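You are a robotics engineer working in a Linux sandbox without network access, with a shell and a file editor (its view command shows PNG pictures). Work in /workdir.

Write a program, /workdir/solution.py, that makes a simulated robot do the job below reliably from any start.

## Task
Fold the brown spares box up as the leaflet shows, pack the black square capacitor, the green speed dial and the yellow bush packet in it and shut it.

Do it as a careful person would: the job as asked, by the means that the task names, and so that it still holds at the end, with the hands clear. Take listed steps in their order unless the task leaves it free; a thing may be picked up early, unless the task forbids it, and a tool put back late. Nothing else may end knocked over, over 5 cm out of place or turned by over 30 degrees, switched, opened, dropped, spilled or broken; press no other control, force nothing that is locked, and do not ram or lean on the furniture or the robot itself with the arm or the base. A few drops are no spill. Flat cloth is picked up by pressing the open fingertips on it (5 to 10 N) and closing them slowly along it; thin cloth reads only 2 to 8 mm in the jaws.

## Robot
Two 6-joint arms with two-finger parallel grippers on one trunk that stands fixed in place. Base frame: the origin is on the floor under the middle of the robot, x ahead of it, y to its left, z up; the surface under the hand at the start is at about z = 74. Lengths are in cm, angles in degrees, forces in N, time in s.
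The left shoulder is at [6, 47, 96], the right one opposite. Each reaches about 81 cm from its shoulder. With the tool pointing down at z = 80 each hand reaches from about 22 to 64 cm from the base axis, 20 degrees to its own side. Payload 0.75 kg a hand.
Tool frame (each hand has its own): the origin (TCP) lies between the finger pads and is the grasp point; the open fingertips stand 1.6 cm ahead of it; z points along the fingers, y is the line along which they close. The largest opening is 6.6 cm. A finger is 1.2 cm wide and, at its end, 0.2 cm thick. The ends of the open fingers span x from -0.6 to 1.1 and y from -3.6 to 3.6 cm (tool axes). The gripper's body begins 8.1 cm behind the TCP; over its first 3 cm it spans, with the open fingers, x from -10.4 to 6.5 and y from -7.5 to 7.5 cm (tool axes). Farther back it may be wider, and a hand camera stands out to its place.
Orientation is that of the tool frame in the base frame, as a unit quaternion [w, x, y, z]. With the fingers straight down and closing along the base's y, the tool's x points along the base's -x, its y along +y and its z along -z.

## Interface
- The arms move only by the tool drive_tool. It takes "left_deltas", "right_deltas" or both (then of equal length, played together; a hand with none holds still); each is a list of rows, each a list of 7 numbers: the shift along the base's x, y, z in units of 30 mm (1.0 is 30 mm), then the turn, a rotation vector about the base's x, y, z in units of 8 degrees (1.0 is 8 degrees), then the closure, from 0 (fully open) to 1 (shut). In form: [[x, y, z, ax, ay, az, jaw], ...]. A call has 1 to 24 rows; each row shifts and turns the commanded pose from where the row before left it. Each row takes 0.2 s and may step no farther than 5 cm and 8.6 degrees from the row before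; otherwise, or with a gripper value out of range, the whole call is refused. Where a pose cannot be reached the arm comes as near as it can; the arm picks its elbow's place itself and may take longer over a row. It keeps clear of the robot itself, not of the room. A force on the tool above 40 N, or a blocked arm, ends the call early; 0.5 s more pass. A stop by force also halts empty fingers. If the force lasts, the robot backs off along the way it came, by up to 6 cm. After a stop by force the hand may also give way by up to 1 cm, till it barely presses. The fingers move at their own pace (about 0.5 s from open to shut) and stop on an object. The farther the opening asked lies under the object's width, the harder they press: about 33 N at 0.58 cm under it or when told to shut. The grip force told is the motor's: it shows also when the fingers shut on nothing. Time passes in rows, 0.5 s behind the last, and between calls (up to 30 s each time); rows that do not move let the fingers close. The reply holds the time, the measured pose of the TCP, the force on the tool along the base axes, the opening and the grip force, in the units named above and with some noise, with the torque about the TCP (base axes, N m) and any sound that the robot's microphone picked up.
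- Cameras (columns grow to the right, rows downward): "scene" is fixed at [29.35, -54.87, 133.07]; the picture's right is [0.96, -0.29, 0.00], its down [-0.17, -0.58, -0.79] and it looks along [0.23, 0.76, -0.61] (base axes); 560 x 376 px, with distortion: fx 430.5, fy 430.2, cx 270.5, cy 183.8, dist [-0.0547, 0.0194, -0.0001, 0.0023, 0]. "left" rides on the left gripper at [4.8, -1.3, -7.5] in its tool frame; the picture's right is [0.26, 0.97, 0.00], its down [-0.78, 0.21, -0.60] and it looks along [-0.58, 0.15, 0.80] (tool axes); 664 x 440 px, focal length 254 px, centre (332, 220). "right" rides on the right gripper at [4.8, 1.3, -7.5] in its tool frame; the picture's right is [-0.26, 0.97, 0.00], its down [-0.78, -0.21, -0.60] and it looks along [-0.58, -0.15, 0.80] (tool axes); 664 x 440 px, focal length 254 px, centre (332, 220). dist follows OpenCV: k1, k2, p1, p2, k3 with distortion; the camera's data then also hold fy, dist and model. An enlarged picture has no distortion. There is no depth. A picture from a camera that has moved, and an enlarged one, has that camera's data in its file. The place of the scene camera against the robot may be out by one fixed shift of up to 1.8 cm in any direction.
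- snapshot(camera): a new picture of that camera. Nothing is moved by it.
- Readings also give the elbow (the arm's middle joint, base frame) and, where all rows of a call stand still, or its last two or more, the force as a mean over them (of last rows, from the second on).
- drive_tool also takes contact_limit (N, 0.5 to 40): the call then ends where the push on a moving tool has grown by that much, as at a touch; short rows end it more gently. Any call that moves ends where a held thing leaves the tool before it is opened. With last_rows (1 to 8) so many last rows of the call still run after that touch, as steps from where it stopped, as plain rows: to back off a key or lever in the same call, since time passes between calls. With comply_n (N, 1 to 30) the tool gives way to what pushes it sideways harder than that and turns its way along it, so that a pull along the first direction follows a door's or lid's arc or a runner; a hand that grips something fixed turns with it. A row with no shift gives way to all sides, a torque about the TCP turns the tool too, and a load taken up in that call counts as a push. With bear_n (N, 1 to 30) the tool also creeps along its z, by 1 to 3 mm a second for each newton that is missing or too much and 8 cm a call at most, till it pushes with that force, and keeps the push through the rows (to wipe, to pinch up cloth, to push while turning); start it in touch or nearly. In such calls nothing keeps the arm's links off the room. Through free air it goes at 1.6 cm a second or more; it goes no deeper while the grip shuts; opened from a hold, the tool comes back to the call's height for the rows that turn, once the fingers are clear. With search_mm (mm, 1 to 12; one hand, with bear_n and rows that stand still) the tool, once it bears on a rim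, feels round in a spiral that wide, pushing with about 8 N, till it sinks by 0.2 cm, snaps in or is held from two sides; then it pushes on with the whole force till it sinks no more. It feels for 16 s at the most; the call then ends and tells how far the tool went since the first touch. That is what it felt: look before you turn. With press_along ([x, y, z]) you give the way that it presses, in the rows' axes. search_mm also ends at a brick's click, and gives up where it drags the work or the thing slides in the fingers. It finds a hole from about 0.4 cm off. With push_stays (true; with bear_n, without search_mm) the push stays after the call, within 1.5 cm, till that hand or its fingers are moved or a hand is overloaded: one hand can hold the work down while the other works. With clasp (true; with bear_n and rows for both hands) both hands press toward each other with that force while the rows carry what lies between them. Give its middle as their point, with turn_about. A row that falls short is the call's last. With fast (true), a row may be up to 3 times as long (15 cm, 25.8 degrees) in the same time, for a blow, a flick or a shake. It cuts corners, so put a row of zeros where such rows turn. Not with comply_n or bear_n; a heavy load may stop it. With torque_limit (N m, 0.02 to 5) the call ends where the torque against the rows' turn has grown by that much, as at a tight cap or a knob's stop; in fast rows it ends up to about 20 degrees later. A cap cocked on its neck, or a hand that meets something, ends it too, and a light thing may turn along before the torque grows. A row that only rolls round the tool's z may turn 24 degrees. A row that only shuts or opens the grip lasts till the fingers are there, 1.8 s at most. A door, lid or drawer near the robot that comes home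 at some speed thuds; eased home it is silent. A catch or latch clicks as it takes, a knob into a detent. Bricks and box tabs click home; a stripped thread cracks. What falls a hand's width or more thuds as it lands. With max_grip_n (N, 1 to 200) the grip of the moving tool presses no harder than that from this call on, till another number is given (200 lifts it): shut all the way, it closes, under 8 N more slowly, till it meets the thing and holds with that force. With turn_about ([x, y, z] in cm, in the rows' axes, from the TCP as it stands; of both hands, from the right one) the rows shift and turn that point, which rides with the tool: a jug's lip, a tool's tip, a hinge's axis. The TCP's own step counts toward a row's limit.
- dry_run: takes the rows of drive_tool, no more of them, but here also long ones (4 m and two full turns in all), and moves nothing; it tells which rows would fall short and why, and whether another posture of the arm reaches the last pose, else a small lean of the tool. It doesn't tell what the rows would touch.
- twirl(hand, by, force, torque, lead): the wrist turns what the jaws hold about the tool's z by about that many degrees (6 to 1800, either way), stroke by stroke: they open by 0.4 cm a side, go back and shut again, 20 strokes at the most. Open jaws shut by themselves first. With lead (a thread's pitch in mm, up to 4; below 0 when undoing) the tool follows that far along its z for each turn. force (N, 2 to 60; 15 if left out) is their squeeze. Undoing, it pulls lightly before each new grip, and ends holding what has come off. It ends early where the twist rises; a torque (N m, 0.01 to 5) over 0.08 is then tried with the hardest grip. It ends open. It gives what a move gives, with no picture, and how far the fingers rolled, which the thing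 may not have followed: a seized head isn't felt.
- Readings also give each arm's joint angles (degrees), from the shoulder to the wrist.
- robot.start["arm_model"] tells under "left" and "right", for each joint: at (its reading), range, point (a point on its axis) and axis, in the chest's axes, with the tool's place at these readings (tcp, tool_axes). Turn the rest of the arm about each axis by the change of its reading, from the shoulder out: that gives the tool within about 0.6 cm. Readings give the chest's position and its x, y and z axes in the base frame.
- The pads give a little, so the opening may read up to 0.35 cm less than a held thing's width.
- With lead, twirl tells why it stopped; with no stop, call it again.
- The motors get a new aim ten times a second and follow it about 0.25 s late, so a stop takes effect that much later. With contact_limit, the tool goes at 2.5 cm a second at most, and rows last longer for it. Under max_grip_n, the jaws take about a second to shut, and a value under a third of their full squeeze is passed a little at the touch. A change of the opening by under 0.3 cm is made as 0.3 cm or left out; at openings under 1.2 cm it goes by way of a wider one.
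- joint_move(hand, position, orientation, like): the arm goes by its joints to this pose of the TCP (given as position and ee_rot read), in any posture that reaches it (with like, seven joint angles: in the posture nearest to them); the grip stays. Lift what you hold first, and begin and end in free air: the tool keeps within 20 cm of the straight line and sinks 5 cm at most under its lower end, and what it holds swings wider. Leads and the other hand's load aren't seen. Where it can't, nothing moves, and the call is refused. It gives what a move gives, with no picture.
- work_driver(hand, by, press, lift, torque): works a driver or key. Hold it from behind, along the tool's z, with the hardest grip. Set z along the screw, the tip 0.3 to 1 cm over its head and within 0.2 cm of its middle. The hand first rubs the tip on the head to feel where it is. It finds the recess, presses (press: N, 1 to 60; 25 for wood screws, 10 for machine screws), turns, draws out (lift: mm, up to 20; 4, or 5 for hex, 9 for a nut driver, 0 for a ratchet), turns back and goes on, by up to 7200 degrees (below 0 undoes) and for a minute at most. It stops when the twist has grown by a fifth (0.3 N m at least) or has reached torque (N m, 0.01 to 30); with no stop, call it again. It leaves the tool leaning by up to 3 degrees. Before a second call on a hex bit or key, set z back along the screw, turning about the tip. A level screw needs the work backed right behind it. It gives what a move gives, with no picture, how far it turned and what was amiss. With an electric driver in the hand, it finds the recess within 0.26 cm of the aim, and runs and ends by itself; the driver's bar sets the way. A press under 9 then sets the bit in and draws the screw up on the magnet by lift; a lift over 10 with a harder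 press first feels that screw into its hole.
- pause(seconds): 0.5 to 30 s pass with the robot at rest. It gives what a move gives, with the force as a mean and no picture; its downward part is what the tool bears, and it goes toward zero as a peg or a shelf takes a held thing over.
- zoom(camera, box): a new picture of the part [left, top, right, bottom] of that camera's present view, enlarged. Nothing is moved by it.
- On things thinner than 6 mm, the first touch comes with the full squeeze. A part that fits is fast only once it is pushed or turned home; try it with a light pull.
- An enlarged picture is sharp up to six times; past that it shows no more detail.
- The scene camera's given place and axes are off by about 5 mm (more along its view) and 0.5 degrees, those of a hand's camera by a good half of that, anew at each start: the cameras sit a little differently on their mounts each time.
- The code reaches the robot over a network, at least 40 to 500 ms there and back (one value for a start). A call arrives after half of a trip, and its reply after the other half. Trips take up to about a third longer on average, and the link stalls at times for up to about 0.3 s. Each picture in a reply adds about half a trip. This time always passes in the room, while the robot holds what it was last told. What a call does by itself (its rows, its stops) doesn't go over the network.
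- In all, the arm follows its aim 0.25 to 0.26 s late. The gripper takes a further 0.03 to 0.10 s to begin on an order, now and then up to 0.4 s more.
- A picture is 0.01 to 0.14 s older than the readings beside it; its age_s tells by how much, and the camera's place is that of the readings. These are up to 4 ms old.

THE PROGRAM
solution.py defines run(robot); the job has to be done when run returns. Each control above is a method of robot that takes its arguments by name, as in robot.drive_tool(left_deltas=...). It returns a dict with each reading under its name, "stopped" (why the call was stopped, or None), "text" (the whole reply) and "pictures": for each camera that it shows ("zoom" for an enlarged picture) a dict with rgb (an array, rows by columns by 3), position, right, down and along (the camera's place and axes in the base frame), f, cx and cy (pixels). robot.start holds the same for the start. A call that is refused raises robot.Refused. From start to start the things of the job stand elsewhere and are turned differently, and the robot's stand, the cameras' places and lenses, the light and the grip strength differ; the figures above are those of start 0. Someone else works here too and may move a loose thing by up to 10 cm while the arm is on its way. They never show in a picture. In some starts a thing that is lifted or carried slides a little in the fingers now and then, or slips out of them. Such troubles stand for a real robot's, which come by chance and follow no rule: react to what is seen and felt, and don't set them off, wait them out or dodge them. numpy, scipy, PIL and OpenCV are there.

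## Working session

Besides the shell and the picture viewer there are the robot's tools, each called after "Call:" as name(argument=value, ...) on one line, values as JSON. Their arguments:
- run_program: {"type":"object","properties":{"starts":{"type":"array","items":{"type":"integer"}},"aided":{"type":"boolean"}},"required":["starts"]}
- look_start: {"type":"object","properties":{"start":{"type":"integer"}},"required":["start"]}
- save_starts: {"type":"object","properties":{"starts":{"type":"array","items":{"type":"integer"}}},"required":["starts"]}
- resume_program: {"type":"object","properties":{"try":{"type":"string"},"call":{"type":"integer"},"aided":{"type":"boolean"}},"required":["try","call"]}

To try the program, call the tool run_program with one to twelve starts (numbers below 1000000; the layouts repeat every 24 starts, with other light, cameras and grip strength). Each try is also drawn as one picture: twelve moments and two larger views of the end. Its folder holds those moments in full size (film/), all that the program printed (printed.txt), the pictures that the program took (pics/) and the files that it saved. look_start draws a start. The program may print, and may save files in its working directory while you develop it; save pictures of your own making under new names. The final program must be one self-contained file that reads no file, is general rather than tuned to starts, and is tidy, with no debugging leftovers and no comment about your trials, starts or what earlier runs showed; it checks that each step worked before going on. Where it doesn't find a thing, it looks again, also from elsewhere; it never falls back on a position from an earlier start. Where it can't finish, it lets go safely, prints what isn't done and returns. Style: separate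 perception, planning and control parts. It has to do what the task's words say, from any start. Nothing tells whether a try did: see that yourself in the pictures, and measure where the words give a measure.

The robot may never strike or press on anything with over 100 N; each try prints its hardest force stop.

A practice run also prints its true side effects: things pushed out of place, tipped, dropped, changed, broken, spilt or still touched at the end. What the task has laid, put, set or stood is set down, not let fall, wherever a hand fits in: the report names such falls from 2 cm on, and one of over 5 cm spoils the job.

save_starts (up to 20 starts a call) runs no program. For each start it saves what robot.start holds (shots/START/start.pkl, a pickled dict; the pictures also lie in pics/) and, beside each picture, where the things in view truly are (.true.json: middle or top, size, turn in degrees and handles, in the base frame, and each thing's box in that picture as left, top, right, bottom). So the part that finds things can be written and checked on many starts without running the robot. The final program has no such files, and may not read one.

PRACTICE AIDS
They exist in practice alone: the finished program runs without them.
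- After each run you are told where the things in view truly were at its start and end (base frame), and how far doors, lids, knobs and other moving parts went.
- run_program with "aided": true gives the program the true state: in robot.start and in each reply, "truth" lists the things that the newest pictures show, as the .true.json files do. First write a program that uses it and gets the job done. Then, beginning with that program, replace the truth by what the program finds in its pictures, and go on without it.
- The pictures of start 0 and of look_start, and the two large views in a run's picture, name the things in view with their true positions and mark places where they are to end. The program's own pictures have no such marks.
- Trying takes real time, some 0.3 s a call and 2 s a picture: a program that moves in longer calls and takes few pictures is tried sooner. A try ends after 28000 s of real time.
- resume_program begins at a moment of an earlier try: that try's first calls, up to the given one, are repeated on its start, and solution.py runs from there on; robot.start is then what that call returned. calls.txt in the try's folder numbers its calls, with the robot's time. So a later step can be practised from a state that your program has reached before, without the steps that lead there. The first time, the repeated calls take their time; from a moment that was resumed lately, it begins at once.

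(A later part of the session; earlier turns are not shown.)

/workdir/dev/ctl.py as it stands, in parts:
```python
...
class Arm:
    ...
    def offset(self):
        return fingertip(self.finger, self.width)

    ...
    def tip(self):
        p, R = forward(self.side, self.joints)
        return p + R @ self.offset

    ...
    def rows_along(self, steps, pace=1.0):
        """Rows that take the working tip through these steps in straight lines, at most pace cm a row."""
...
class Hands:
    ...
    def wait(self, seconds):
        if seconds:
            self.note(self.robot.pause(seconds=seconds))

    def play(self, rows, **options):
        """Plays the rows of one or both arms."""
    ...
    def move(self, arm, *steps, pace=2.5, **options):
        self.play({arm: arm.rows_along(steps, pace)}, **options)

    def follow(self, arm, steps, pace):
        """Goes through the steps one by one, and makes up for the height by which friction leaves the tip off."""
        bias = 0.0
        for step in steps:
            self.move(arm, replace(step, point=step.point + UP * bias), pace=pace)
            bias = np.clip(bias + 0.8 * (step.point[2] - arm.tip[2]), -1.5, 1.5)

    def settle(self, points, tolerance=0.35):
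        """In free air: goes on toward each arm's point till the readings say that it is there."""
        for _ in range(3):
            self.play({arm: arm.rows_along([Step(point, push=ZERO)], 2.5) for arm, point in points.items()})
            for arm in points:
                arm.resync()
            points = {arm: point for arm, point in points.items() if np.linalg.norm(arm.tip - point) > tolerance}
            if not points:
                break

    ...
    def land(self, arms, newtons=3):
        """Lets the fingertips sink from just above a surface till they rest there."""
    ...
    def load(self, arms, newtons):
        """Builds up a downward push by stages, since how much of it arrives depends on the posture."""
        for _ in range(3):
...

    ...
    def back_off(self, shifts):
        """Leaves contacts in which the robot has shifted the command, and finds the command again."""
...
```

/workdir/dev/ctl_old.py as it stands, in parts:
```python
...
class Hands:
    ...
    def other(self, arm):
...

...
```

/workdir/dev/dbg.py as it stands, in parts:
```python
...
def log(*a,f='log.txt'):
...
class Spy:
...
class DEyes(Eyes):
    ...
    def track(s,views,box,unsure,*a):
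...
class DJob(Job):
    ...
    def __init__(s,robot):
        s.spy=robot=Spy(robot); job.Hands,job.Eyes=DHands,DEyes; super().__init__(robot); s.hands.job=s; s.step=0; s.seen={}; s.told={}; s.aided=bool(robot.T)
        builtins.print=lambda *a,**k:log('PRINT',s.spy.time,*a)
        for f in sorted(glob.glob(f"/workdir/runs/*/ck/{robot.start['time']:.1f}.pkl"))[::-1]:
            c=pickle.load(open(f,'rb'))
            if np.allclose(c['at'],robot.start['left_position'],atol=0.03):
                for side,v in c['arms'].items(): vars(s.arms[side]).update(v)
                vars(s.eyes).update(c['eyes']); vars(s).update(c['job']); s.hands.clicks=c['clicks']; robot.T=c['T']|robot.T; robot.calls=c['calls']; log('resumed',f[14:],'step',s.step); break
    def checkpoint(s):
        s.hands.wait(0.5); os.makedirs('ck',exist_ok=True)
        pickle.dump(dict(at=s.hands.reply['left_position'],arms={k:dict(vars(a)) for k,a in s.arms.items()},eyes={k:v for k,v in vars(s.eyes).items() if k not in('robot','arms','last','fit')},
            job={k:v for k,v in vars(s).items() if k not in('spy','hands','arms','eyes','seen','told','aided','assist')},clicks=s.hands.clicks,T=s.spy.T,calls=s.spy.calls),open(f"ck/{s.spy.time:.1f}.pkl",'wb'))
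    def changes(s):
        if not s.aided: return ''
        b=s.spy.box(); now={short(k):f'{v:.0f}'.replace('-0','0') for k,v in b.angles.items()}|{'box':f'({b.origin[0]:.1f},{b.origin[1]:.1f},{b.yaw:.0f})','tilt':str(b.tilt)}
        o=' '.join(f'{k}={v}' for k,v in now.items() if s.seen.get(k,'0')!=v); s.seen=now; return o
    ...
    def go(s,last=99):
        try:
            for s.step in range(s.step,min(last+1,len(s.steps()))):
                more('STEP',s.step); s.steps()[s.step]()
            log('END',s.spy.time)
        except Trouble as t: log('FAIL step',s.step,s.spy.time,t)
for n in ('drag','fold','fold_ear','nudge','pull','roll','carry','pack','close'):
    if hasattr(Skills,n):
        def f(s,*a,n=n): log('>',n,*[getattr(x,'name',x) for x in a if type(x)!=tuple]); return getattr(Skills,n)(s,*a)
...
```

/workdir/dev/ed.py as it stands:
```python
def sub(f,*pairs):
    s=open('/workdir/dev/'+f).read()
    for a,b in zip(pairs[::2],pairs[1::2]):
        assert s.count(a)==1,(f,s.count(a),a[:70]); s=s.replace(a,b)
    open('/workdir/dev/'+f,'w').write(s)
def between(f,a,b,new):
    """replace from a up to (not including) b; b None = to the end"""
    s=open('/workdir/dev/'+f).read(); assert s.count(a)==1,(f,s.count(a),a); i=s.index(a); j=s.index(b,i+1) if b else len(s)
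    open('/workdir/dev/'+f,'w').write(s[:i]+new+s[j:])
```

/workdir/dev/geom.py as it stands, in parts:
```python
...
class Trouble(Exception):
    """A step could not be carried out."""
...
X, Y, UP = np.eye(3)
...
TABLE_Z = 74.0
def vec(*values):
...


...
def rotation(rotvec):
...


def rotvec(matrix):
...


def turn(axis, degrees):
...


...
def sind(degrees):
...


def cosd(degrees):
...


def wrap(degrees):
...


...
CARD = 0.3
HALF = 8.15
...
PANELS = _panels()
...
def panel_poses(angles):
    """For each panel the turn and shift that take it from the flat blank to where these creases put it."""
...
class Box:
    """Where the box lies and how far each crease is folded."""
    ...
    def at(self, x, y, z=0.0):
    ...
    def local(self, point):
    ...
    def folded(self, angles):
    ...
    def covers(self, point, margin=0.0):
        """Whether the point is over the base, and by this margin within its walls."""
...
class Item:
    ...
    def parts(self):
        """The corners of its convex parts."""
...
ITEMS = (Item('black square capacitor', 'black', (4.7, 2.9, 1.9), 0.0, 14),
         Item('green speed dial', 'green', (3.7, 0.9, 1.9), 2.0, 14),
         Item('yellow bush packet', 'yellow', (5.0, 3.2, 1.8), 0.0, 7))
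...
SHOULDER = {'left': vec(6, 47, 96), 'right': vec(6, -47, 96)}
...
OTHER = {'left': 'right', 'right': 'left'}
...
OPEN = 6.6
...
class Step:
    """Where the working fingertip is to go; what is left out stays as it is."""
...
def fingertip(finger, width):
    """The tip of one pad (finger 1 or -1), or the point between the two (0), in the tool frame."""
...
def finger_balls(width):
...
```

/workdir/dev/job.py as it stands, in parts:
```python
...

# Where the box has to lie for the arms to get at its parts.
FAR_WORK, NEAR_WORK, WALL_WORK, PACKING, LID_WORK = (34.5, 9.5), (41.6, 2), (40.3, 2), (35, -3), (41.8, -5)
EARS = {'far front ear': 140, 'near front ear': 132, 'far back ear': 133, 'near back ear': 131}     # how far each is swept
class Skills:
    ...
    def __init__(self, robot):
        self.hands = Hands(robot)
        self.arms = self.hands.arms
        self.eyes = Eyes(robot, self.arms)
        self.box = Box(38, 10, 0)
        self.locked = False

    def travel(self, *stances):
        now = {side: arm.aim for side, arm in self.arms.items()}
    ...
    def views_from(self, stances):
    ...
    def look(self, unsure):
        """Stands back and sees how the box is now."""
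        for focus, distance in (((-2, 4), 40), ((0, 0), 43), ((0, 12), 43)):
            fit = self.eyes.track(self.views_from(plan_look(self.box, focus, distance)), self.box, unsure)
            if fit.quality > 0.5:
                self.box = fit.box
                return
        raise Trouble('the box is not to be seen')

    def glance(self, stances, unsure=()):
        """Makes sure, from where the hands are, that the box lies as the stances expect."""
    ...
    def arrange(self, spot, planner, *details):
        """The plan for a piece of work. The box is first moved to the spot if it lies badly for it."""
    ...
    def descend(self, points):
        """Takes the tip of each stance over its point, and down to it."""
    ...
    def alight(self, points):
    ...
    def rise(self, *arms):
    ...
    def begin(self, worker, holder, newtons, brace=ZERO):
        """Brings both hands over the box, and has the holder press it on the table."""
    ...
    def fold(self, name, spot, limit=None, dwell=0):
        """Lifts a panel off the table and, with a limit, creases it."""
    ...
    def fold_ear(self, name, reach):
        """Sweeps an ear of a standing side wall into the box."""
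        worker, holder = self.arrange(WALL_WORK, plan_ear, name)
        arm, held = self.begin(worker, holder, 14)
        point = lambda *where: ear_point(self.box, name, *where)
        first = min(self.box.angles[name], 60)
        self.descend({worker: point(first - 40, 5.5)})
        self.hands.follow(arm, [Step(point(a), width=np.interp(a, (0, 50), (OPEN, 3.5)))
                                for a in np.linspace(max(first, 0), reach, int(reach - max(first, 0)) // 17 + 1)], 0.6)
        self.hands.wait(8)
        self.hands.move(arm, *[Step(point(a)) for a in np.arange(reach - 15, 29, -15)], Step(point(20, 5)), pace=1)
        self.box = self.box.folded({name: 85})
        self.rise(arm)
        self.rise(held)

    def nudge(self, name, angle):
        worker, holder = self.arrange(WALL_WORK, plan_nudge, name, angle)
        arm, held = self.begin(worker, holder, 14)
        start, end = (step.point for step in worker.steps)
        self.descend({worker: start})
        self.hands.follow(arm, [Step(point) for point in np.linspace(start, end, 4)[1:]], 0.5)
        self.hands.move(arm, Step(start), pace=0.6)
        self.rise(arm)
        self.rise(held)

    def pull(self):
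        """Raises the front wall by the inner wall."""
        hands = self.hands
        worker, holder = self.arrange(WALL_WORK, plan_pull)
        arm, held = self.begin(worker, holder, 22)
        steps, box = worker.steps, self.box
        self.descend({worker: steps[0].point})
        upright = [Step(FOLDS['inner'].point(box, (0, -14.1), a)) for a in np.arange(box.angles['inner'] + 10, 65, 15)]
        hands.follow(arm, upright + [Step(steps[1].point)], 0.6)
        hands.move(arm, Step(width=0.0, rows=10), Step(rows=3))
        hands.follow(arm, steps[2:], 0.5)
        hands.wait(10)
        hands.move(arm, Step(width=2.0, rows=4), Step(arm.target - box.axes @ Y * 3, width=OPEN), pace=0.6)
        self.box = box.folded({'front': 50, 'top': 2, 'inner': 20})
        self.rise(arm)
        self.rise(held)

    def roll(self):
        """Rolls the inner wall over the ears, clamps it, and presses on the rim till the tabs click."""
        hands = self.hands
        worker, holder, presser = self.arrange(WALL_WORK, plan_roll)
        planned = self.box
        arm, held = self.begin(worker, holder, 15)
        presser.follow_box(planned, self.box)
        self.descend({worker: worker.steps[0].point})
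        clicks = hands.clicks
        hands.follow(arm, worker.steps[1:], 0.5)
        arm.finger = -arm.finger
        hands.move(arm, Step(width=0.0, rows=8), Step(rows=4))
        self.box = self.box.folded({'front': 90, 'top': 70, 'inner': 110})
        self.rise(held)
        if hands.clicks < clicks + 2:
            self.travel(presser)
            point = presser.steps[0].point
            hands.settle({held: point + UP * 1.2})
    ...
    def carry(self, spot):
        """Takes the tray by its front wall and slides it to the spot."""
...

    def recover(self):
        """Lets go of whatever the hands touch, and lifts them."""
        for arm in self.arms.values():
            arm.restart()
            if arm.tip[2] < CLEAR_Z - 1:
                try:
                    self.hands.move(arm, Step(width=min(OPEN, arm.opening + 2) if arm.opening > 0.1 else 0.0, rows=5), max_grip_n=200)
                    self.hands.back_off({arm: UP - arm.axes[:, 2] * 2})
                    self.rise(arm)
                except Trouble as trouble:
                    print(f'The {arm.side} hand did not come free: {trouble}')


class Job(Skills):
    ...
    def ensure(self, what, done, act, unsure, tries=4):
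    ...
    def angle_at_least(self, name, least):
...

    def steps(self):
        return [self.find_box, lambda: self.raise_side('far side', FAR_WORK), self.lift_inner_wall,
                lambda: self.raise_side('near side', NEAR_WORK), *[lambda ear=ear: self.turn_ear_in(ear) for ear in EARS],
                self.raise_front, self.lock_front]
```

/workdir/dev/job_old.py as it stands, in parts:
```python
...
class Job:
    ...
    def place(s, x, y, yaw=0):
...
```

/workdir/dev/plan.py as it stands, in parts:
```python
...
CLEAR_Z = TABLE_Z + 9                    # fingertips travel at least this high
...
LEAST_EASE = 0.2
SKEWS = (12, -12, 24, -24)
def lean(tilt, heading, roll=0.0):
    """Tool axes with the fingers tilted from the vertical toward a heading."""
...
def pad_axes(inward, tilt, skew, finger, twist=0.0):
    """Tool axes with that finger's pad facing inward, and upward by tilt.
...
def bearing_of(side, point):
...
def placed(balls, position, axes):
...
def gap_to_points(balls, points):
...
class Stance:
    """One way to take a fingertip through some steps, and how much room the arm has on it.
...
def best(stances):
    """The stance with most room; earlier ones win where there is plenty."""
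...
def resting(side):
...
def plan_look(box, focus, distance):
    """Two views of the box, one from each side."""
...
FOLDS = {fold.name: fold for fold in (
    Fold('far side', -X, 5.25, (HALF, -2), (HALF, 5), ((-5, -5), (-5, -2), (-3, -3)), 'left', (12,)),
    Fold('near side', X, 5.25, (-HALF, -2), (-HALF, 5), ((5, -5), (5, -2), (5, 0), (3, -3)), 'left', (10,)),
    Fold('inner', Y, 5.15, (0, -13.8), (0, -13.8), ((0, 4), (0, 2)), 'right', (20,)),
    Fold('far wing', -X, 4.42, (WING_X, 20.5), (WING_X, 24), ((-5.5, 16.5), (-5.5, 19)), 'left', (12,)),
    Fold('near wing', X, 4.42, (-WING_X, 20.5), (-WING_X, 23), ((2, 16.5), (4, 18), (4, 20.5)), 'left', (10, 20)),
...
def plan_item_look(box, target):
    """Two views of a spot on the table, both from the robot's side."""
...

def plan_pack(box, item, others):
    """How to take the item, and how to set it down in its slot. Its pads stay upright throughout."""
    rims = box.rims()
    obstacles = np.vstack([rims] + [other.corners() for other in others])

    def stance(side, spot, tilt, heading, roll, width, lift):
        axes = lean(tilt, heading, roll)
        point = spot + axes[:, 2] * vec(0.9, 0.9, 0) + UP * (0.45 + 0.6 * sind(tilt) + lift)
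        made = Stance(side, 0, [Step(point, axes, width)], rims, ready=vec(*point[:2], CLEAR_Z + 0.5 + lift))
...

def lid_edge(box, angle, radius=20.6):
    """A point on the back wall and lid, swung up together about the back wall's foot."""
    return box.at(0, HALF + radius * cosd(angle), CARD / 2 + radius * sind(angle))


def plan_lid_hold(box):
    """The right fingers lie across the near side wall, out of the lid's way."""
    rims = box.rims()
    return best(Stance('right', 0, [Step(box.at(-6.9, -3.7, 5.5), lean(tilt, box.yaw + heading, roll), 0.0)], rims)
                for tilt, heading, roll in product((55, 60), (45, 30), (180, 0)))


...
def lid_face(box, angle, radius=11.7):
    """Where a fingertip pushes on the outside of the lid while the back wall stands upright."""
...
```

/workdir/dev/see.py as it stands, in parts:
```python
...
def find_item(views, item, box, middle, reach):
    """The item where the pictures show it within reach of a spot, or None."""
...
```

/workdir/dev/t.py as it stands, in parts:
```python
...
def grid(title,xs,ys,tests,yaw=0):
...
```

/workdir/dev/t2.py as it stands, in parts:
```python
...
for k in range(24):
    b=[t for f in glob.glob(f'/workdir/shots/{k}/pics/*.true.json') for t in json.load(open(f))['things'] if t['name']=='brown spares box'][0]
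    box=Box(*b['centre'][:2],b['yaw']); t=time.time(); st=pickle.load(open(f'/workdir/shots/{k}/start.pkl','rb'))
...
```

```bash
cd /workdir/dev; ls ../runs | tail -18 | tr '\n' ' '; echo; cut -c1-150 ../runs/068*/log.txt | tail -48; cat t.py
```

```text
065_start20 066_start20 067_start20 068_start20 069_start20 070_start20 071_start13 071_start15 072_start7 072_start8 073_start10 073_start18 073_start21 073_start3 074_start10 074_start18 074_start3 074_start5 
LOOK 1410.8 box(43.5,-2.6,6) front=90 top=79 inner=100 flap=80 ns=91 nfe=90 nbe=80 nw=90 fs=89 ffe=90 fbe=96 fw=93
lift l tilt12 az6 x[1.  0.1 0.2] f0 ease1.3@-7
LOOK 1420.6 box(43.5,-2.6,6) front=90 top=79 inner=100 flap=80 ns=91 nfe=90 nbe=80 nw=90 fs=89 ffe=90 fbe=96 fw=93
pinched l 1425.5 [ 0.25 28.82  1.67] F [-2.  2.  2.] w0.2 | FL=91 FW=90 RW=93 box[43.5,-2.6] y6.0
 l 1427.2 [-0.24 28.59  4.96] F [ 0. -1. -4.] w0.2 | FL=85 LID=6 box[43.5,-2.5,74.3] y7.0 t1
 l 1429.0 [-0.34 27.46  8.6 ] F [-1.  0. -4.] w0.2 | FL=79 LS=90 LID=11 BW=11 box[43.5,-2.4,74.3] y7.0 t1
 l 1430.7 [-0.27 25.65 12.11] F [-2.  2. -3.] w0.2 | FL=73 LS=89 LID=14 LBE=81 BW=20
 l 1432.4 [-0.25 23.36 15.11] F [-4.  3. -3.] w0.2 | FL=69 LID=12 LBE=83 BW=32 box[43.6,-2.4,74.3] y6.0 t1
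 l 1434.1 [-0.07 20.76 17.37] F [-4.  6. -1.] w0.2 | FL=66 LBE=85 BW=41 box[43.7,-2.4,74.3] y6.0 t1
 l 1435.8 [ 0.01 17.5  19.43] F [-4.  6. -2.] w0.2 | FL=62 LBE=86 BW=52 box[43.7,-2.5,74.3] y6.0 t1
open l 1447.7 [ 0.19 25.98 11.7 ] F [ 1. -1. -2.] w4.0 | FL=81 BW=22 box[43.7,-2.4] y6.0
LOOK 1449.7 box(43.7,-2.4,6) front=90 top=79 inner=100 back=22 flap=81 ns=89 nfe=90 nbe=86 nw=90 fs=89 ffe=90 fbe=96 fw=93
sweep l tilt48 az-84 x[ 0.1 -0.7  0.7] f0 ease1.5@-2
 l 1464.2 [ 0.19 26.03  3.78] F [-2.  1.  2.] w0.0 | 
 l 1466.0 [ 0.23 24.09  7.5 ] F [ 0. -1. -2.] w0.0 | LID=2 BW=30
 l 1467.7 [ 0.17 21.42 11.14] F [ 1.  1. -3.] w0.0 | LID=5 BW=40
 l 1469.5 [ 0.3  18.36 14.09] F [ 0.  1. -3.] w0.0 | LID=7 BW=51
 l 1471.2 [ 0.51 14.55 16.32] F [-2.  3.  0.] w0.0 | LID=8 LBE=88 BW=65
 l 1473.1 [ 0.39 11.34 11.76] F [-2.  4.  1.] w0.0 | BW=73
 l 1474.7 [0.29 9.04 9.12] F [-3.  4.  2.] w0.0 | LID=7 BW=85 LBE=89
 l 1476.0 [ 0.45  8.17 10.95] F [ 1.  1. -2.] w0.0 | BW=89 LBE=90
 l 1477.6 [ 0.67  5.7  13.92] F [-1.  2. -2.] w0.0 | LID=18 BW=90 LBE=91
 l 1479.1 [ 0.55  2.39 15.59] F [-4.  5.  1.] w0.0 | LID=31 LBE=92 BW=91 box[43.8,-2.4] y6.0
 l 1480.4 [ 0.53  0.33 14.04] F [-4.  4.  2.] w0.0 | LID=43
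 r 1482.3 [-10.13  -5.72   8.27] F [ 2.  2. -4.] w0.0 | LID=41 LS=91 BW=90 box[43.4,-3.3] y5.0
 r 1483.8 [ -9.96 -13.67  11.64] F [ 3.  3. -3.] w0.0 | LID=40 box[43.4,-3.6] y5.0
LOOK 1483.8 box(43.4,-3.6,5) front=90 top=79 inner=100 back=90 lid=40 flap=81 ns=91 nfe=90 nbe=92 nw=90 fs=89 ffe=90 fbe=96 fw=93
tuck r tilt45 az80 x[0.1 0.7 0.7] f0 ease2.2@-4
 r 1494.5 [ -0.03 -13.81  12.24] F [-3. -1. -0.] w0.0 | LID=39 box[43.5,-3.8] y5.0
 r 1495.7 [ -0.09 -12.05   7.98] F [-3. -0.  2.] w0.0 | 
 r 1496.6 [  0.04 -11.92   7.83] F [-3. -1.  1.] w0.0 | 
 l 1498.3 [ 0.83  0.08 11.49] F [-3.  3.  3.] w0.0 | LID=54
 l 1499.7 [ 0.88 -1.03 10.29] F [-3.  5.  2.] w0.0 | LID=62 box[43.6,-4.2] y5.0
LOOK 1499.7 box(43.6,-4.2,5) front=90 top=79 inner=100 back=90 lid=62 flap=81 ns=91 nfe=90 nbe=92 nw=90 fs=89 ffe=90 fbe=96 fw=93
 r 1501.8 [-0.03 -9.51  7.58] F [-2. -1.  2.] w0.0 | box[43.6,-4.3] y5.0
 r 1503.2 [-0.08 -8.51  7.71] F [-3. -2.  2.] w0.0 | 
 r 1504.5 [-0.03 -7.95  7.53] F [-4. -4. -0.] w0.0 | FL=86
 r 1505.6 [ 0.12 -7.54  7.47] F [-3. -4. -1.] w0.0 | FL=93 box[43.7,-4.4] y5.0
 r 1506.8 [ 0.28 -7.33  7.61] F [-3. -4. -5.] w0.0 | LID=60 FL=97 box[43.9,-4.5] y6.0
 l 1508.6 [ 1.13 -0.99  8.64] F [-2.  3.  3.] w0.0 | LID=74 FL=121 box[44.1,-4.5] y4.0
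 r 1510.0 [  0.31 -11.84   8.23] F [ 4.  2. -3.] w0.0 | FL=97 box[44.0,-4.5] y4.0
 l 1511.3 [ 0.79 -1.14  6.73] F [-2.  5.  2.] w0.0 | LID=86 FL=93
 l 1512.5 [ 0.8  -1.27  5.94] F [-2.  5.  4.] w0.0 | LID=90 FL=90
 l 1514.4 [ 0.79 -1.39  5.68] F [-3.  4.  6.] w0.0 | LID=92 FL=88 RS=90 BW=91 LBE=93 box[44.1,-4.6] y4.0
 l 1516.3 [ 0.79 -1.4   5.67] F [-2.  4.  6.] w0.0 | 
 l 1518.2 [ 0.94 -1.69  5.65] F [-5.  8. 13.] w0.0 | RBE=97 LBE=95 box[44.2,-4.9] y4.0
 l 1519.6 [ 1.19 -1.82  5.67] F [ 4. -5.  3.] w0.0 | LID=94 FL=86 BW=88 RBE=93 LBE=93 box[44.5,-5.2] y4.0
 l 1520.8 [ 0.87 -1.3   7.19] F [ 2. -3. -3.] w0.0 | box[44.4,-5.0] y4.0
from plan import *
import time,sys
T=dict(front=90,top=79,inner=100); S={'near side':89,'far side':89}; E={k:90 for k in CREASES if 'ear' in k.split()}
def ease(f,*a):
    try: r=f(*a)
    except Trouble: return 0
    r=[r] if isinstance(r,Stance) else r
    e=min(s.ease for s in r)
    if len(r)>1 and r[0].side!=r[1].side: e=min(e,(gap(r[0].balls,r[1].balls)-1.5)/3)
    return min(e,.94)
def grid(title,xs,ys,tests,yaw=0):
    print(title,*[t[0] for t in tests],sep=',')
    for y in ys: print(str(y).rjust(3),' | '.join(f'{x}: '+''.join('%.0f'%(10*ease(f,Box(x,y,yaw,A),*a)) for _,A,f,*a in tests) for x in xs),flush=True)
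if __name__=='__main__':
    S2={'near side':86,'far side':86,'inner':30}; W=S2|E|{'front':50}
    for yaw in map(int,sys.argv[1:]): grid('P2 yaw%d'%yaw,(35,37,39,41,43,45),(-2,1,4,7,10),[('near',{'far side':87,'inner':30},plan_fold,FOLDS['near side'],150)]+[(k,S2,plan_ear,k) for k in E]+[('pull',S2|E,plan_pull),('nudge n',W,plan_nudge,'near side',93),('f',W,plan_nudge,'far side',93),('roll',W,plan_roll)],yaw)
```

```bash
cd /workdir/dev; cat > e.py <<'EOF'
from ed import *
between('plan.py',"def plan_pack(box, item, others):","def lid_edge(",'''def reaching(side, spot, tilt, heading, roll, width, obstacles, lift=0.0):
    """A stance with upright pads on both sides of a spot on the table."""
    axes = lean(tilt, heading, roll)
    point = spot + axes[:, 2] * vec(0.9, 0.9, 0) + UP * (0.6 * sind(tilt) + lift)
    stance = Stance(side, 0, [Step(point, axes, width)], obstacles, ready=vec(*point[:2], CLEAR_Z + 1 + lift))
    fingers = placed(finger_balls(width), point - axes @ fingertip(0, width), axes)
    stance.ease = min(stance.ease, gap_to_points(fingers, obstacles) / 0.6)
    return stance


def plan_pack(box, item, others):
    """How to take the item, and how to set it down in a free quarter of the box."""
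    walls = [box.at(*box.local(point)[:2], z) for point in box.rims() if point[2] > TABLE_Z + 4.5 for z in (1, 2.5, 4, 5.4)]
    obstacles = np.vstack(walls + [part for other in others for part in other.parts()])
    slots = [box.at(x, y, CARD) for x, y in product((3.2, -3.2), (3.3, -2.4))]
    slots = [slot for slot in slots if all(np.linalg.norm(slot - other.place) > 4.4 for other in others)]
    takes = []
    for side, tilt, roll, quarter, off in product(SHOULDER, (0, 12, 22, 32, 40, 47, 54), (0, 180), range(4), (0, 12, -12, 24, -24, 36, -36)):
        length, width = item.size[quarter % 2], item.size[1 - quarter % 2]
        span = min(width * cosd(off) + length * abs(sind(off)), np.hypot(length, width))
        take = reaching(side, item.place, tilt, item.yaw + 90 * quarter + off, roll, min(OPEN, max(span, 2 * item.foot) + 2.6), obstacles)
        if take.ease > 0:
            takes.append((min(take.ease, 0.9) - abs(off) / 60 - 0.5 * (quarter % 2) - tilt / 150, take, tilt, roll, width))
    for _, take, tilt, roll, width in sorted(takes, key=lambda option: -option[0])[:10]:
        puts = [reaching(take.side, slot, tilt - less, bearing_of(take.side, slot) + aside, roll, width + 1.4, obstacles, 2.2 * sind(less))
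                for less, aside, slot in product((0, 10, 20, 30), (0, 25, -25, 50, -50), slots) if less <= tilt]
        put = max(puts, key=lambda stance: min(stance.ease, 0.9), default=None)
        if put and put.ease > LEAST_EASE:
            take.ready, put.ready = replace(take.ready, width=OPEN), replace(put.ready, width=0.0)
            return take, put
    raise Trouble(f'no hand can get at the {item.name}')


''')
between('plan.py',"def plan_lid_hold(box):",None,'''def lid_face(box, angle, radius=11.0):
    """Where a fingertip pushes on the outside of the lid while the back wall stands upright."""
    return box.at(0, HALF - radius * sind(angle) + 0.5 * cosd(angle), 5.47 + radius * cosd(angle) + 0.5 * sind(angle))


def flap_face(box, lid, flap, radius):
    """Where a fingertip pushes on the outside of the flap."""
    out = lambda angle: box.axes @ vec(0, -sind(angle), cosd(angle))
    return box.at(0, HALF, 5.47) + out(lid) * 15.3 + out(lid + flap) * radius + out(lid + flap - 90) * 0.4


def plan_lid_hold(box):
    """The right fingers lie across the near side wall, out of the lid's way."""
    rims = box.rims()
    return best(Stance('right', 0, [Step(box.at(-6.9, -3.7, 5.5), lean(tilt, box.yaw + heading, roll), 0.0)], rims)
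                for tilt, heading, roll in product((55, 60, 50), (45, 30, 55), (180, 0)))


def plan_lid_lift(box):
    """The left hand pinches the flap and draws lid and back wall up by it."""
    inward, rims = box.axes @ Y, box.rims(['flap'])
    tilts = {a: np.interp(a, (0, 60), (box.angles['flap'] - 85, 32)) for a in range(0, 61, 10)}
    along = lambda tilt: UP * cosd(tilt) - inward * sind(tilt)
    grip = lambda a: lid_edge(box, a, 20.6 + min(a, 10) * 0.04) + along(tilts[a]) * 1.5
    return best(Stance('left', 0, [Step(grip(a), pad_axes(inward, tilt, skew, finger), 4.0) for a, tilt in tilts.items()], rims)
                for skew, finger in product((0, *SKEWS), (1, -1)))


def plan_lid_sweep(box):
    """The left fingers get behind the lid, stand the back wall up, and push the lid over."""
    inward, rims = box.axes @ Y, box.rims(PANELS)
    if box.angles['back'] + box.angles['lid'] < 70:
        under = lambda a: lid_edge(box, a, 20.5) - (inward * cosd(64) + UP * sind(64)) * np.interp(a, (22, 70), (4.5, 3.5)) + inward * 0.6
        path = [under(22) + inward * 4] + [under(a) for a in range(22, 71, 12)]
        path += [lid_edge(box, 77, 12), lid_edge(box, 88, 9), lid_face(box, 10, 6)]
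    else:
        R, t = panel_poses(box.angles)['lid']
        path = [box.at(*(R @ vec(0, 19.5, -3) + t)), lid_face(box, np.clip(box.angles['lid'], 10, 22), 6)]
    path += [lid_face(box, 22, 9), lid_face(box, 34), lid_face(box, 44)]
    return best(Stance('left', 0, [Step(p, lean(tilt, box.yaw - 90 + aside, roll), 0.0) for p, tilt in
                                   [(p, 48) for p in path] + [(lid_face(box, 90), 35)]], rims, ready=path[0] + UP * 9 + inward * 3)
                for aside, roll in product((0, 15, 30), (180, 0)))


# How the flap is tucked in: the lid's angle, the flap's angle, and how far from its crease the flap is pushed.
TUCK = ((60, 45, 3.0), (60, 70, 3.0), (60, 92, 3.0), (61, 114, 3.0), (67, 116, 3.0), (72, 113, 2.8), (76, 108, 2.4), (80, 100, 1.7))


def plan_tuck(box):
    """The right fingers push the flap in over the front wall."""
    rims = box.rims(PANELS)
    return best(Stance('right', 0, [Step(flap_face(box, *way), lean(tilt, box.yaw + heading, roll), 0.0) for way in TUCK],
                       rims, ready=box.at(0, -15, 14)) for tilt, heading, roll in product((45, 40, 35), (75, 60, 45), (180, 0)))


def plan_close(box):
    """Hold and lift, once it is sure that the sweep and the tuck are within reach too."""
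    plan_lid_sweep(box), plan_tuck(box)
    return plan_lid_hold(box), plan_lid_lift(box)
''')
EOF
python e.py; cat > t3.py <<'EOF'
from t import *
A=T|S|E
for yaw in map(int,sys.argv[1:]): grid('yaw%d'%yaw,(35,37,39,41,43,45),(-6,-4,-2,0,2),[('fw',A,plan_fold,FOLDS['far wing'],170),('flap',A|{'far wing':95,'near wing':95},plan_fold,FOLDS['flap'],130),('nw',A|{'far wing':95},plan_fold,FOLDS['near wing'],170)]+[(f.__name__,A|{'far wing':95,'near wing':95,'flap':67},f) for f in (plan_lid_hold,plan_lid_lift,plan_lid_sweep,plan_tuck)],yaw)
EOF
python t3.py 0 6 > o1.txt & python t3.py -6 > o2.txt; wait; cat o1.txt o2.txt
cat > t4.py <<'EOF'
from t import *
import json,glob
from multiprocessing import Pool
def one(a):
    k,spot,sh=a; rng=np.random.default_rng(k)
    TT={t['name']:t for f in glob.glob(f'/workdir/shots/{k}/pics/*.true.json') for t in json.load(open(f))['things']}
    box=Box(*spot,0,T|S|E); items=[replace(i,place=vec(*TT[i.name]['centre'][:2],74)+sh*vec(*rng.uniform(-1,1,2),0),yaw=TT[i.name]['yaw']) for i in ITEMS]; o=[]; t0=time.time()
    for n,it in enumerate(items):
        try:
            take,put=plan_pack(box,it,items[:n]+items[n+1:]); tl=lambda s:np.degrees(np.arccos(-s.axes[2,2])); hd=np.degrees(np.arctan2(-take.axes[0,1],take.axes[1,1]))
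            items[n]=replace(it,place=put.steps[0].point*vec(1,1,0)-put.axes[:,2]*vec(.9,.9,0)+UP*74.3)
            o.append('%s%.0f/%.0f o%.0f e%.1f/%.1f'%(take.side[0],tl(take),tl(put),(hd-it.yaw+90)%180-90,min(take.ease,1),min(put.ease,1)))
        except Trouble: o.append('FAIL(%.0f,%.0f)'%tuple(it.place[:2]))
    return f'{k} '+' | '.join(o)
if __name__=='__main__':
    t0=time.time(); print(*Pool(2).map(one,[(k,eval(sys.argv[1]),float(sys.argv[2])) for k in range(24)]),sep='\n'); print(time.time()-t0)
EOF
python t4.py '(35,-3)' 0
```

```text
yaw0,fw,flap,nw,plan_lid_hold,plan_lid_lift,plan_lid_sweep,plan_tuck
 -6 35: 9900999 | 37: 9906899 | 39: 9959999 | 41: 9969999 | 43: 9969699 | 45: 5959099
 -4 35: 9900999 | 37: 9907999 | 39: 9959999 | 41: 9949999 | 43: 9859999 | 45: 8649799
 -2 35: 9900999 | 37: 9907999 | 39: 9849999 | 41: 9659999 | 43: 8529999 | 45: 8409999
  0 35: 9800999 | 37: 9707999 | 39: 9639999 | 41: 8409999 | 43: 5009999 | 45: 6009999
  2 35: 6600999 | 37: 7407999 | 39: 5009999 | 41: 3009999 | 43: 3009999 | 45: 0009999
yaw6,fw,flap,nw,plan_lid_hold,plan_lid_lift,plan_lid_sweep,plan_tuck
 -6 35: 9900999 | 37: 9903999 | 39: 9909599 | 41: 9909699 | 43: 9949699 | 45: 9939299
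 -4 35: 9900999 | 37: 9903999 | 39: 9909999 | 41: 9909799 | 43: 9949799 | 45: 9739799
 -2 35: 9900999 | 37: 9905999 | 39: 9909999 | 41: 9909999 | 43: 9809899 | 45: 9509999
  0 35: 9900999 | 37: 9807999 | 39: 9709999 | 41: 9509999 | 43: 8609999 | 45: 7209999
  2 35: 6500999 | 37: 8609999 | 39: 8509999 | 41: 7209999 | 43: 7009999 | 45: 4009999
yaw-6,fw,flap,nw,plan_lid_hold,plan_lid_lift,plan_lid_sweep,plan_tuck
 -6 35: 9900999 | 37: 9954999 | 39: 9979999 | 41: 6969999 | 43: 0969599 | 45: 0769499
 -4 35: 9900999 | 37: 9956999 | 39: 9859999 | 41: 9859999 | 43: 0669999 | 45: 0609799
 -2 35: 9900999 | 37: 9856999 | 39: 9639999 | 41: 7749999 | 43: 5309999 | 45: 0009999
  0 35: 8500998 | 37: 6606999 | 39: 6409999 | 41: 4009999 | 43: 0009999 | 45: 0009999
  2 35: 6300999 | 37: 4006999 | 39: 0009999 | 41: 0009999 | 43: 0009999 | 45: 0009999
0 l22/22 o0 e1.0/1.0 | l0/0 o-0 e1.0/1.0 | l22/22 o0 e1.0/0.9
1 l22/22 o0 e1.0/1.0 | l40/10 o-90 e1.0/0.9 | r40/30 o-0 e0.9/1.0
2 l0/0 o0 e1.0/0.7 | r47/27 o12 e0.7/1.0 | l12/12 o0 e1.0/0.8
3 r47/27 o0 e0.7/1.0 | l0/0 o0 e1.0/1.0 | l0/0 o0 e0.9/0.4
4 l40/20 o24 e0.9/1.0 | l12/12 o-0 e1.0/0.9 | r40/30 o-78 e1.0/0.9
5 l22/22 o12 e0.9/0.9 | r32/22 o24 e1.0/1.0 | l12/12 o0 e1.0/0.8
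6 l12/12 o0 e1.0/0.9 | r47/27 o24 e0.7/1.0 | r40/10 o-12 e0.9/0.9
7 l12/12 o0 e1.0/0.9 | r32/22 o-90 e0.9/1.0 | l0/0 o0 e1.0/0.5
8 l40/20 o-24 e0.9/1.0 | r22/22 o90 e1.0/1.0 | l32/2 o-90 e1.0/0.6
9 l0/0 o0 e1.0/0.7 | l32/22 o-0 e1.0/1.0 | r40/30 o12 e0.7/1.0
10 l32/22 o24 e1.0/1.0 | l40/20 o-24 e0.8/1.0 | r54/24 o0 e0.2/1.0
11 l22/22 o0 e1.0/1.0 | l12/12 o0 e1.0/0.9 | r40/30 o-24 e0.9/1.0
12 l0/0 o0 e1.0/0.7 | l47/27 o0 e0.7/1.0 | l12/12 o0 e1.0/0.7
13 l22/22 o0 e1.0/1.0 | r32/22 o0 e1.0/1.0 | l40/20 o-24 e0.9/1.0
14 l0/0 o0 e0.9/0.7 | l40/30 o-12 e1.0/1.0 | l12/12 o0 e1.0/0.7
15 l12/12 o0 e1.0/0.9 | l22/2 o-90 e1.0/0.7 | l47/17 o24 e0.7/0.9
16 l12/12 o-0 e1.0/0.9 | l40/20 o0 e0.9/1.0 | r40/30 o0 e0.9/1.0
17 l32/22 o0 e1.0/1.0 | l12/12 o0 e1.0/0.9 | l40/10 o90 e0.9/0.5
18 l12/12 o0 e0.9/0.9 | l47/27 o0 e0.2/1.0 | r32/22 o-12 e0.9/1.0
19 l22/22 o-90 e1.0/0.8 | r12/12 o0 e1.0/1.0 | l40/20 o36 e0.8/1.0
20 l12/12 o0 e1.0/0.9 | l32/22 o0 e1.0/1.0 | l12/2 o0 e1.0/0.6
21 l0/0 o0 e1.0/0.7 | l40/20 o0 e0.8/1.0 | r40/20 o0 e0.9/1.0
22 l22/22 o-12 e0.9/1.0 | l40/20 o0 e0.9/1.0 | r40/30 o-78 e0.7/0.9
23 l0/0 o0 e1.0/0.7 | r47/27 o12 e0.7/1.0 | r32/2 o0 e1.0/0.9
5.719052076339722
```

```bash
cd /workdir/dev; cat > e.py <<'EOF'
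from ed import *
between('plan.py','def plan_close(box):',None,'''def plan_lift(box):
    return plan_lid_lift(box), plan_lid_hold(box)


def plan_shut(box):
    plan_tuck(box)
    return plan_lid_sweep(box), plan_lid_hold(box)
''')
sub('plan.py','def flap_face(box','''def on_lid(box, point):
    """The lid's angle, and the distance from its crease, for a fingertip that pushes on it."""
    _, y, z = box.local(point) - vec(0, HALF, 5.47)
    return np.degrees(np.arctan2(-y, z) + 0.5 / np.hypot(y, z)), np.hypot(y, z)


def flap_face(box''')
between('ctl.py','    def follow(self, arm, steps, pace):','    def settle(','''    def follow(self, paths, pace):
        """Takes each arm through its steps one by one, and makes up for the height by which friction leaves the tip off."""
        bias = dict.fromkeys(paths, 0.0)
        for steps in zip(*paths.values()):
            self.play({arm: arm.rows_along([replace(step, point=step.point + UP * bias[arm])], pace) for arm, step in zip(paths, steps)})
            for arm, step in zip(paths, steps):
                bias[arm] = np.clip(bias[arm] + 0.8 * (step.point[2] - arm.tip[2]), -1.5, 1.5)

''')
sub('job.py',"""        self.hands.follow(arm, [Step(point(a), width=np.interp(a, (0, 50), (OPEN, 3.5)))
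                                for a in np.linspace(max(first, 0), reach, int(reach - max(first, 0)) // 17 + 1)], 0.6)""",
"""        angles = np.linspace(max(first, 0), reach, int(reach - max(first, 0)) // 17 + 1)
        self.hands.follow({arm: [Step(point(a), width=np.interp(a, (0, 50), (OPEN, 3.5))) for a in angles]}, 0.6)""",
"self.hands.follow(arm, [Step(point) for point in np.linspace(start, end, 4)[1:]], 0.5)","self.hands.follow({arm: [Step(point) for point in np.linspace(start, end, 4)[1:]]}, 0.5)",
"hands.follow(arm, upright + [Step(steps[1].point)], 0.6)","hands.follow({arm: upright + [Step(steps[1].point)]}, 0.6)",
"hands.follow(arm, steps[2:], 0.5)","hands.follow({arm: steps[2:]}, 0.5)",
"hands.follow(arm, worker.steps[1:], 0.5)","hands.follow({arm: worker.steps[1:]}, 0.5)",
"(35, -3), (41.8, -5)","(35, -3), (40, -4.5)",
"        self.locked = False\n","        self.locked = False\n        self.views, self.items = [], {}\n",
"""            fit = self.eyes.track(self.views_from(plan_look(self.box, focus, distance)), self.box, unsure)
            if fit.quality > 0.5:
                self.box = fit.box
""","""            fit = self.eyes.track(self.views_from(plan_look(self.box, focus, distance)), self.box, unsure)
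            if fit.quality > 0.5:
                self.box, self.views = fit.box, fit.views
""",
"    def recover(self):",'''    def seek(self, item):
        """Finds the item in the last views of the box, or else from one place after another."""
        views, self.items = self.views, {}
        for spot in ((58, 10), (56, -4), (58, 26), (44, 22), (40, -6), (32, 20), None):
            seen = [find_item(views, each, self.box, vec(50, 10), 34) for each in ITEMS]
            self.items |= {each.name: each for each in seen if each}
            if item.name in self.items:
                return self.items[item.name]
            with suppress(Trouble):
                views = self.views_from(plan_item_look(self.box, vec(*spot, TABLE_Z))) if spot else []
        return None

    def grasp(self, item):
        """Takes the item up. Returns the stances for its old place and for its place in the box."""
        hands, others = self.hands, [other for other in self.items.values() if other.name != item.name]
        for _ in range(3):
            take, put = plan_pack(self.box, item, others)
            self.travel(take, resting(OTHER[take.side]))
            expected, item = item, find_item([self.eyes.take(take.side)], item, self.box, item.place, 12)
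            if item is None:
                raise Trouble('it is not where it was')
            if np.linalg.norm(item.place - expected.place) < 1.5 and abs(wrap(2 * (item.yaw - expected.yaw))) < 30:
                break
        arm, step = self.arms[take.side], take.steps[0]
        point = step.point + item.place - expected.place
        hands.move(arm, Step(width=step.width))
        self.alight({take: point})
        point[2] = arm.tip[2] + (0.8 if item.foot else 0.3)
        hands.back_off({arm: UP * 1.5})
        hands.settle({arm: point}, 0.2)
        hands.move(arm, Step(width=0.0), Step(rows=8), max_grip_n=item.squeeze)
        hands.move(arm, Step(take.ready.point), pace=1.2)
        take.ready = replace(take.ready, width=0.0)
        return take, put

    def set_down(self, stance):
        """Lowers what the hand holds till it rests, and lets go."""
        arm = self.arms[stance.side]
        if arm.opening > EMPTY:
            self.alight({stance: stance.steps[0].point + UP * 0.8})
        width = min(OPEN, arm.opening + 1.5)
        self.hands.move(arm, Step(width=width, rows=3), Step(rows=3), max_grip_n=200)
        self.rise(arm)

    def pack(self, item):
        take, put = self.grasp(item)
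        try:
            if self.arms[take.side].opening > EMPTY:
                self.travel(put)
                self.glance((put,))
        except Trouble:
            self.travel(take)
            self.set_down(take)
            raise
        self.set_down(put)

    def lift_lid(self):
        """Draws the lid up by its flap, so that it stays far enough off the table for a finger to get under it."""
        hands = self.hands
        worker, holder = self.arrange(LID_WORK, plan_lift)
        arm, held = self.begin(worker, holder, 18)
        self.descend({worker: worker.steps[0].point})
        steps = [replace(step, width=0.0) for step in worker.steps]
        hands.move(arm, Step(width=0.0, rows=8), Step(rows=3))
        hands.follow({arm: steps[1:]}, 0.8)
        hands.wait(8)
        hands.move(arm, *steps[-2:2:-1], Step(width=4.0, rows=5), pace=0.8)
        hands.back_off({arm: -arm.axes[:, 2] * 5})
        self.box = self.box.folded({'back': 22})
        self.rise(held)

    def shut(self):
        """Swings the lid over, tucks its flap in behind the front wall, and presses it home."""
        hands = self.hands
        worker, holder = self.arrange(LID_WORK, plan_shut)
        arm, helper = self.begin(worker, holder, 18)
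        self.descend({worker: worker.steps[0].point})
        hands.follow({arm: worker.steps[1:-1]}, 1.0)
        hands.back_off({helper: UP * 1.5})
        hands.move(helper, Step(helper.tip - helper.axes[:, 2] * 5), Step(self.box.at(-10, -14, 12)))
        self.box = self.box.folded({'back': 90, 'lid': on_lid(self.box, arm.tip)[0]})
        tucker = plan_tuck(self.box)
        self.travel(tucker)
        self.glance((tucker,))
        radius, spin = on_lid(self.box, arm.tip)[1], rotvec(worker.steps[-1].axes @ worker.axes.T)
        closing = lambda angles: [Step(lid_face(self.box, a, radius), rotation(spin * (a - 44) / 46) @ worker.axes) for a in angles]
        hands.follow({arm: closing((52, 60, 60))}, 0.7)
        self.box = self.box.folded({'lid': on_lid(self.box, arm.tip)[0]})
        self.glance((tucker,))
        hands.settle({helper: tucker.steps[0].point})
        hands.follow({arm: closing([way[0] for way in TUCK[1:]]), helper: tucker.steps[1:]}, 0.5)
        hands.move(helper, Step(helper.target - self.box.axes @ Y * 5 + UP * 2), pace=1)
        hands.follow({arm: closing((85, 90))}, 0.5)
        hands.land([arm], 5)
        hands.land([arm], 12)
        hands.wait(12)
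        self.box = self.box.folded(dict.fromkeys(('lid', 'flap', 'near wing', 'far wing'), 90))
        self.rise(arm, helper)

    def recover(self):''',
"    def steps(self):",'''    def pack_item(self, item):
        def packed():
            found = self.seek(item)
            return found is not None and self.box.covers(found.place, 1)

        def act(attempt):
            if item.name not in self.items:
                self.carry(np.add(PACKING, (0, 12 * (attempt % 2))))
            elif np.linalg.norm(self.box.origin[:2] - PACKING) > 4 and not attempt:
                self.carry(PACKING)
            else:
                self.pack(self.items[item.name])
        self.ensure(f'pack the {item.name}', packed, act, {}, 7)

    def fold_wing(self, name):
        self.ensure(f'fold the {name} up', self.angle_at_least(name, 87),
                    lambda attempt: self.fold(name, LID_WORK, 170, 4 + 4 * attempt), {name: (0, 115)})

    def fold_flap(self):
        self.ensure('fold the flap up', self.angle_at_least('flap', 55),
                    lambda attempt: self.fold('flap', LID_WORK, 128 + 6 * attempt), {'flap': (0, 110)})

    def is_shut(self):
        return self.box.angles['back'] > 78 and self.box.angles['back'] + self.box.angles['lid'] > 174

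    def close_lid(self):
        self.ensure('lift the lid', self.angle_at_least('back', 13), lambda _: self.lift_lid(), {'back': (0, 60), 'lid': (0, 30)})
        self.ensure('shut the lid', self.is_shut, lambda _: self.shut(), {'back': (10, 94), 'lid': (0, 100)}, 1)

    def steps(self):''',
"                self.raise_front, self.lock_front]","""                self.raise_front, self.lock_front, *[lambda item=item: self.pack_item(item) for item in ITEMS],
                lambda: self.fold_wing('far wing'), lambda: self.fold_wing('near wing'), self.fold_flap, self.close_lid]""",
"# Where the box has to lie","EMPTY = 0.3     # the jaws read less than this when they hold nothing\n# Where the box has to lie")
sub('dbg.py',"'carry','pack','close'","'carry','pack','lift_lid','shut'",
"if k not in('spy','hands','arms','eyes','seen','told','aided','assist')","if k not in('spy','hands','arms','eyes','seen','told','aided','assist','views')",
"log('resumed',f[14:],'step',s.step); break","log('resumed',f[14:],'step',s.step); s.resumed=True; break",
"""        try:
            for s.step""","""        try:
            if s.__dict__.pop('resumed',0) and s.step>=10: s.look({})
            for s.step""",
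"for n in ('drag'","""_find=job.find_item
def find(views,item,box,middle,reach):
    e=_find(views,item,box,middle,reach); j=JOB[0]; t=j.spy.T.get(item.name); o=None
    if e is not None:
        o=str(e.place[:2])
        if t: o+=str(np.r_[e.place[:2]-t['centre'][:2]-j.offset[:2]+(turn(UP,t['yaw'])@X*0.4*(item.colour=='black'))[:2],(e.yaw-t['yaw']+90)%180-90])
    if len(views)==1:
        os.makedirs('close',exist_ok=True); pickle.dump(dict(views=[views[0].pack],est=box,item=item,T=j.spy.T,offset=j.offset),open(f'close/{j.spy.calls:04d}.pkl','wb'))
    log('  item',item.colour,o,f='log.txt' if len(views)==1 else 'more.txt'); return e
job.find_item=find; JOB=[]
for n in ('drag'""",
"        s.spy=robot=Spy(robot);","        JOB[:]=[s]; s.spy=robot=Spy(robot);",
"'tilt':str(b.tilt)}","'tilt':str(b.tilt)}|{i.colour:'(%.1f,%.1f,%.1f)t%s'%(*b.local(vec(*t['centre'])),t['tilt']) for i in ITEMS for t in [s.spy.T.get(i.name)] if t and 10<=s.step<=12}")
EOF
python e.py; python -c "import dbg"
```

```text
(no output)
```

Call:
resume_program(try="074_start10", call=534, aided=true)

```text
start 10: the program ran to its end; ended at 1116 s after 148 calls; force stops 0; side effects: none; picture: runs/075_start10/film.png
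truly, at the start (base frame, cm): brown spares box middle [41.6, 16.0, 74.1], turned -23.0 degrees; black square capacitor middle [64.7, 25.5, 74.9], turned 84.0 degrees; brown spares box inside top [41.7, 16.1, 74.3], turned -23.0 degrees; green speed dial middle [61.8, 10.0, 74.9], turned -155.0 degrees; yellow bush packet middle [63.3, -2.4, 74.9], turned 51.0 degrees; brown spares box left back ear middle [35.9, 30.1, 74.1], turned to 0.0 degrees (shut 90.0, open 0.0); brown spares box left lid wing middle [41.0, 39.6, 74.1], turned to 0.0 degrees (shut 90.0, open 0.0); brown spares box back wall middle [45.8, 26.0, 74.1], turned to -0.0 degrees (shut 90.0, open 0.0); brown spares box lid middle [49.9, 35.4, 74.1], turned to 0.0 degrees (shut 90.0, open 0.0); brown spares box left side middle [31.7, 20.2, 74.1], turned to -0.0 degrees (shut 90.0, open 0.0); brown spares box lid flap middle [53.7, 44.5, 74.1], turned to 0.0 degrees (shut 90.0, open 0.0); long spacer middle [41.8, 56.5, 78.6], turned 90.0 degrees; brown spares box right lid wing middle [59.0, 31.9, 74.1], turned to 0.0 degrees (shut 90.0, open 0.0); brown spares box right back ear middle [55.8, 21.7, 74.1], turned to 0.0 degrees (shut 90.0, open 0.0); brass thumb nut middle [36.8, 56.5, 75.5], turned 90.0 degrees; brown spares box inner wall middle [35.1, 0.6, 74.1], turned to -0.0 degrees (shut 90.0, open 0.0)
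truly, at the end (base frame, cm): brown spares box middle [35.1, -3.9, 74.1], turned -1.0 degrees; black square capacitor middle [38.2, -6.0, 75.2], turned 116.0 degrees; brown spares box inside top [35.1, -3.7, 74.3], turned -1.0 degrees; green speed dial middle [38.0, -0.3, 75.2], turned 174.0 degrees; yellow bush packet middle [63.3, -2.4, 74.9], turned 51.0 degrees; brown spares box wall top middle [34.9, -11.7, 79.5], turned to 77.3 degrees (shut 90.0, open 0.0); brown spares box left front ear middle [29.6, -11.6, 76.9], turned to 89.6 degrees (shut 90.0, open 0.0); brown spares box inner wall middle [34.9, -11.3, 77.0], turned to 101.7 degrees (shut 90.0, open 0.0); brown spares box front wall middle [34.9, -12.0, 76.8], turned to 89.6 degrees (shut 90.0, open 0.0); brown spares box right back ear middle [40.6, 4.0, 76.9], turned to 85.5 degrees (shut 90.0, open 0.0); brown spares box left side middle [26.9, -3.7, 76.8], turned to 88.8 degrees (shut 90.0, open 0.0); brown spares box left back ear middle [30.0, 4.2, 76.9], turned to 87.0 degrees (shut 90.0, open 0.0); brown spares box lid middle [35.6, 17.3, 74.2], turned to -0.0 degrees (shut 90.0, open 0.0); brown spares box back wall middle [35.4, 7.0, 74.2], turned to 0.0 degrees (shut 90.0, open 0.0); brown spares box right lid wing middle [45.4, 17.3, 74.2], turned to 0.1 degrees (shut 90.0, open 0.0); brown spares box left lid wing middle [25.9, 17.8, 74.2], turned to 0.1 degrees (shut 90.0, open 0.0)
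truly, parts that move: brown spares box left back ear turns from 90 (shut) to 0 (open) degrees: 0 at the start, -33.5 to 149.1 on the way, 87 at the end; brown spares box left lid wing turns from 90 (shut) to 0 (open) degrees: 0 at the start, 0 to 0.1 on the way, 0.1 at the end; brown spares box back wall turns from 90 (shut) to 0 (open) degrees: -0 at the start, -1.6 to -0 on the way, 0 at the end; brown spares box lid turns from 90 (shut) to 0 (open) degrees: 0 at the start, -0.2 to 0 on the way, -0 at the end; brown spares box left side turns from 90 (shut) to 0 (open) degrees: -0 at the start, -0 to 148.1 on the way, 88.8 at the end; brown spares box lid flap turns from 90 (shut) to 0 (open) degrees: 0 at the start, 0 to 0 on the way, 0 at the end; brown spares box right lid wing turns from 90 (shut) to 0 (open) degrees: 0 at the start, 0 to 0.1 on the way, 0.1 at the end; brown spares box right back ear turns from 90 (shut) to 0 (open) degrees: 0 at the start, -22.7 to 145.1 on the way, 85.5 at the end
```

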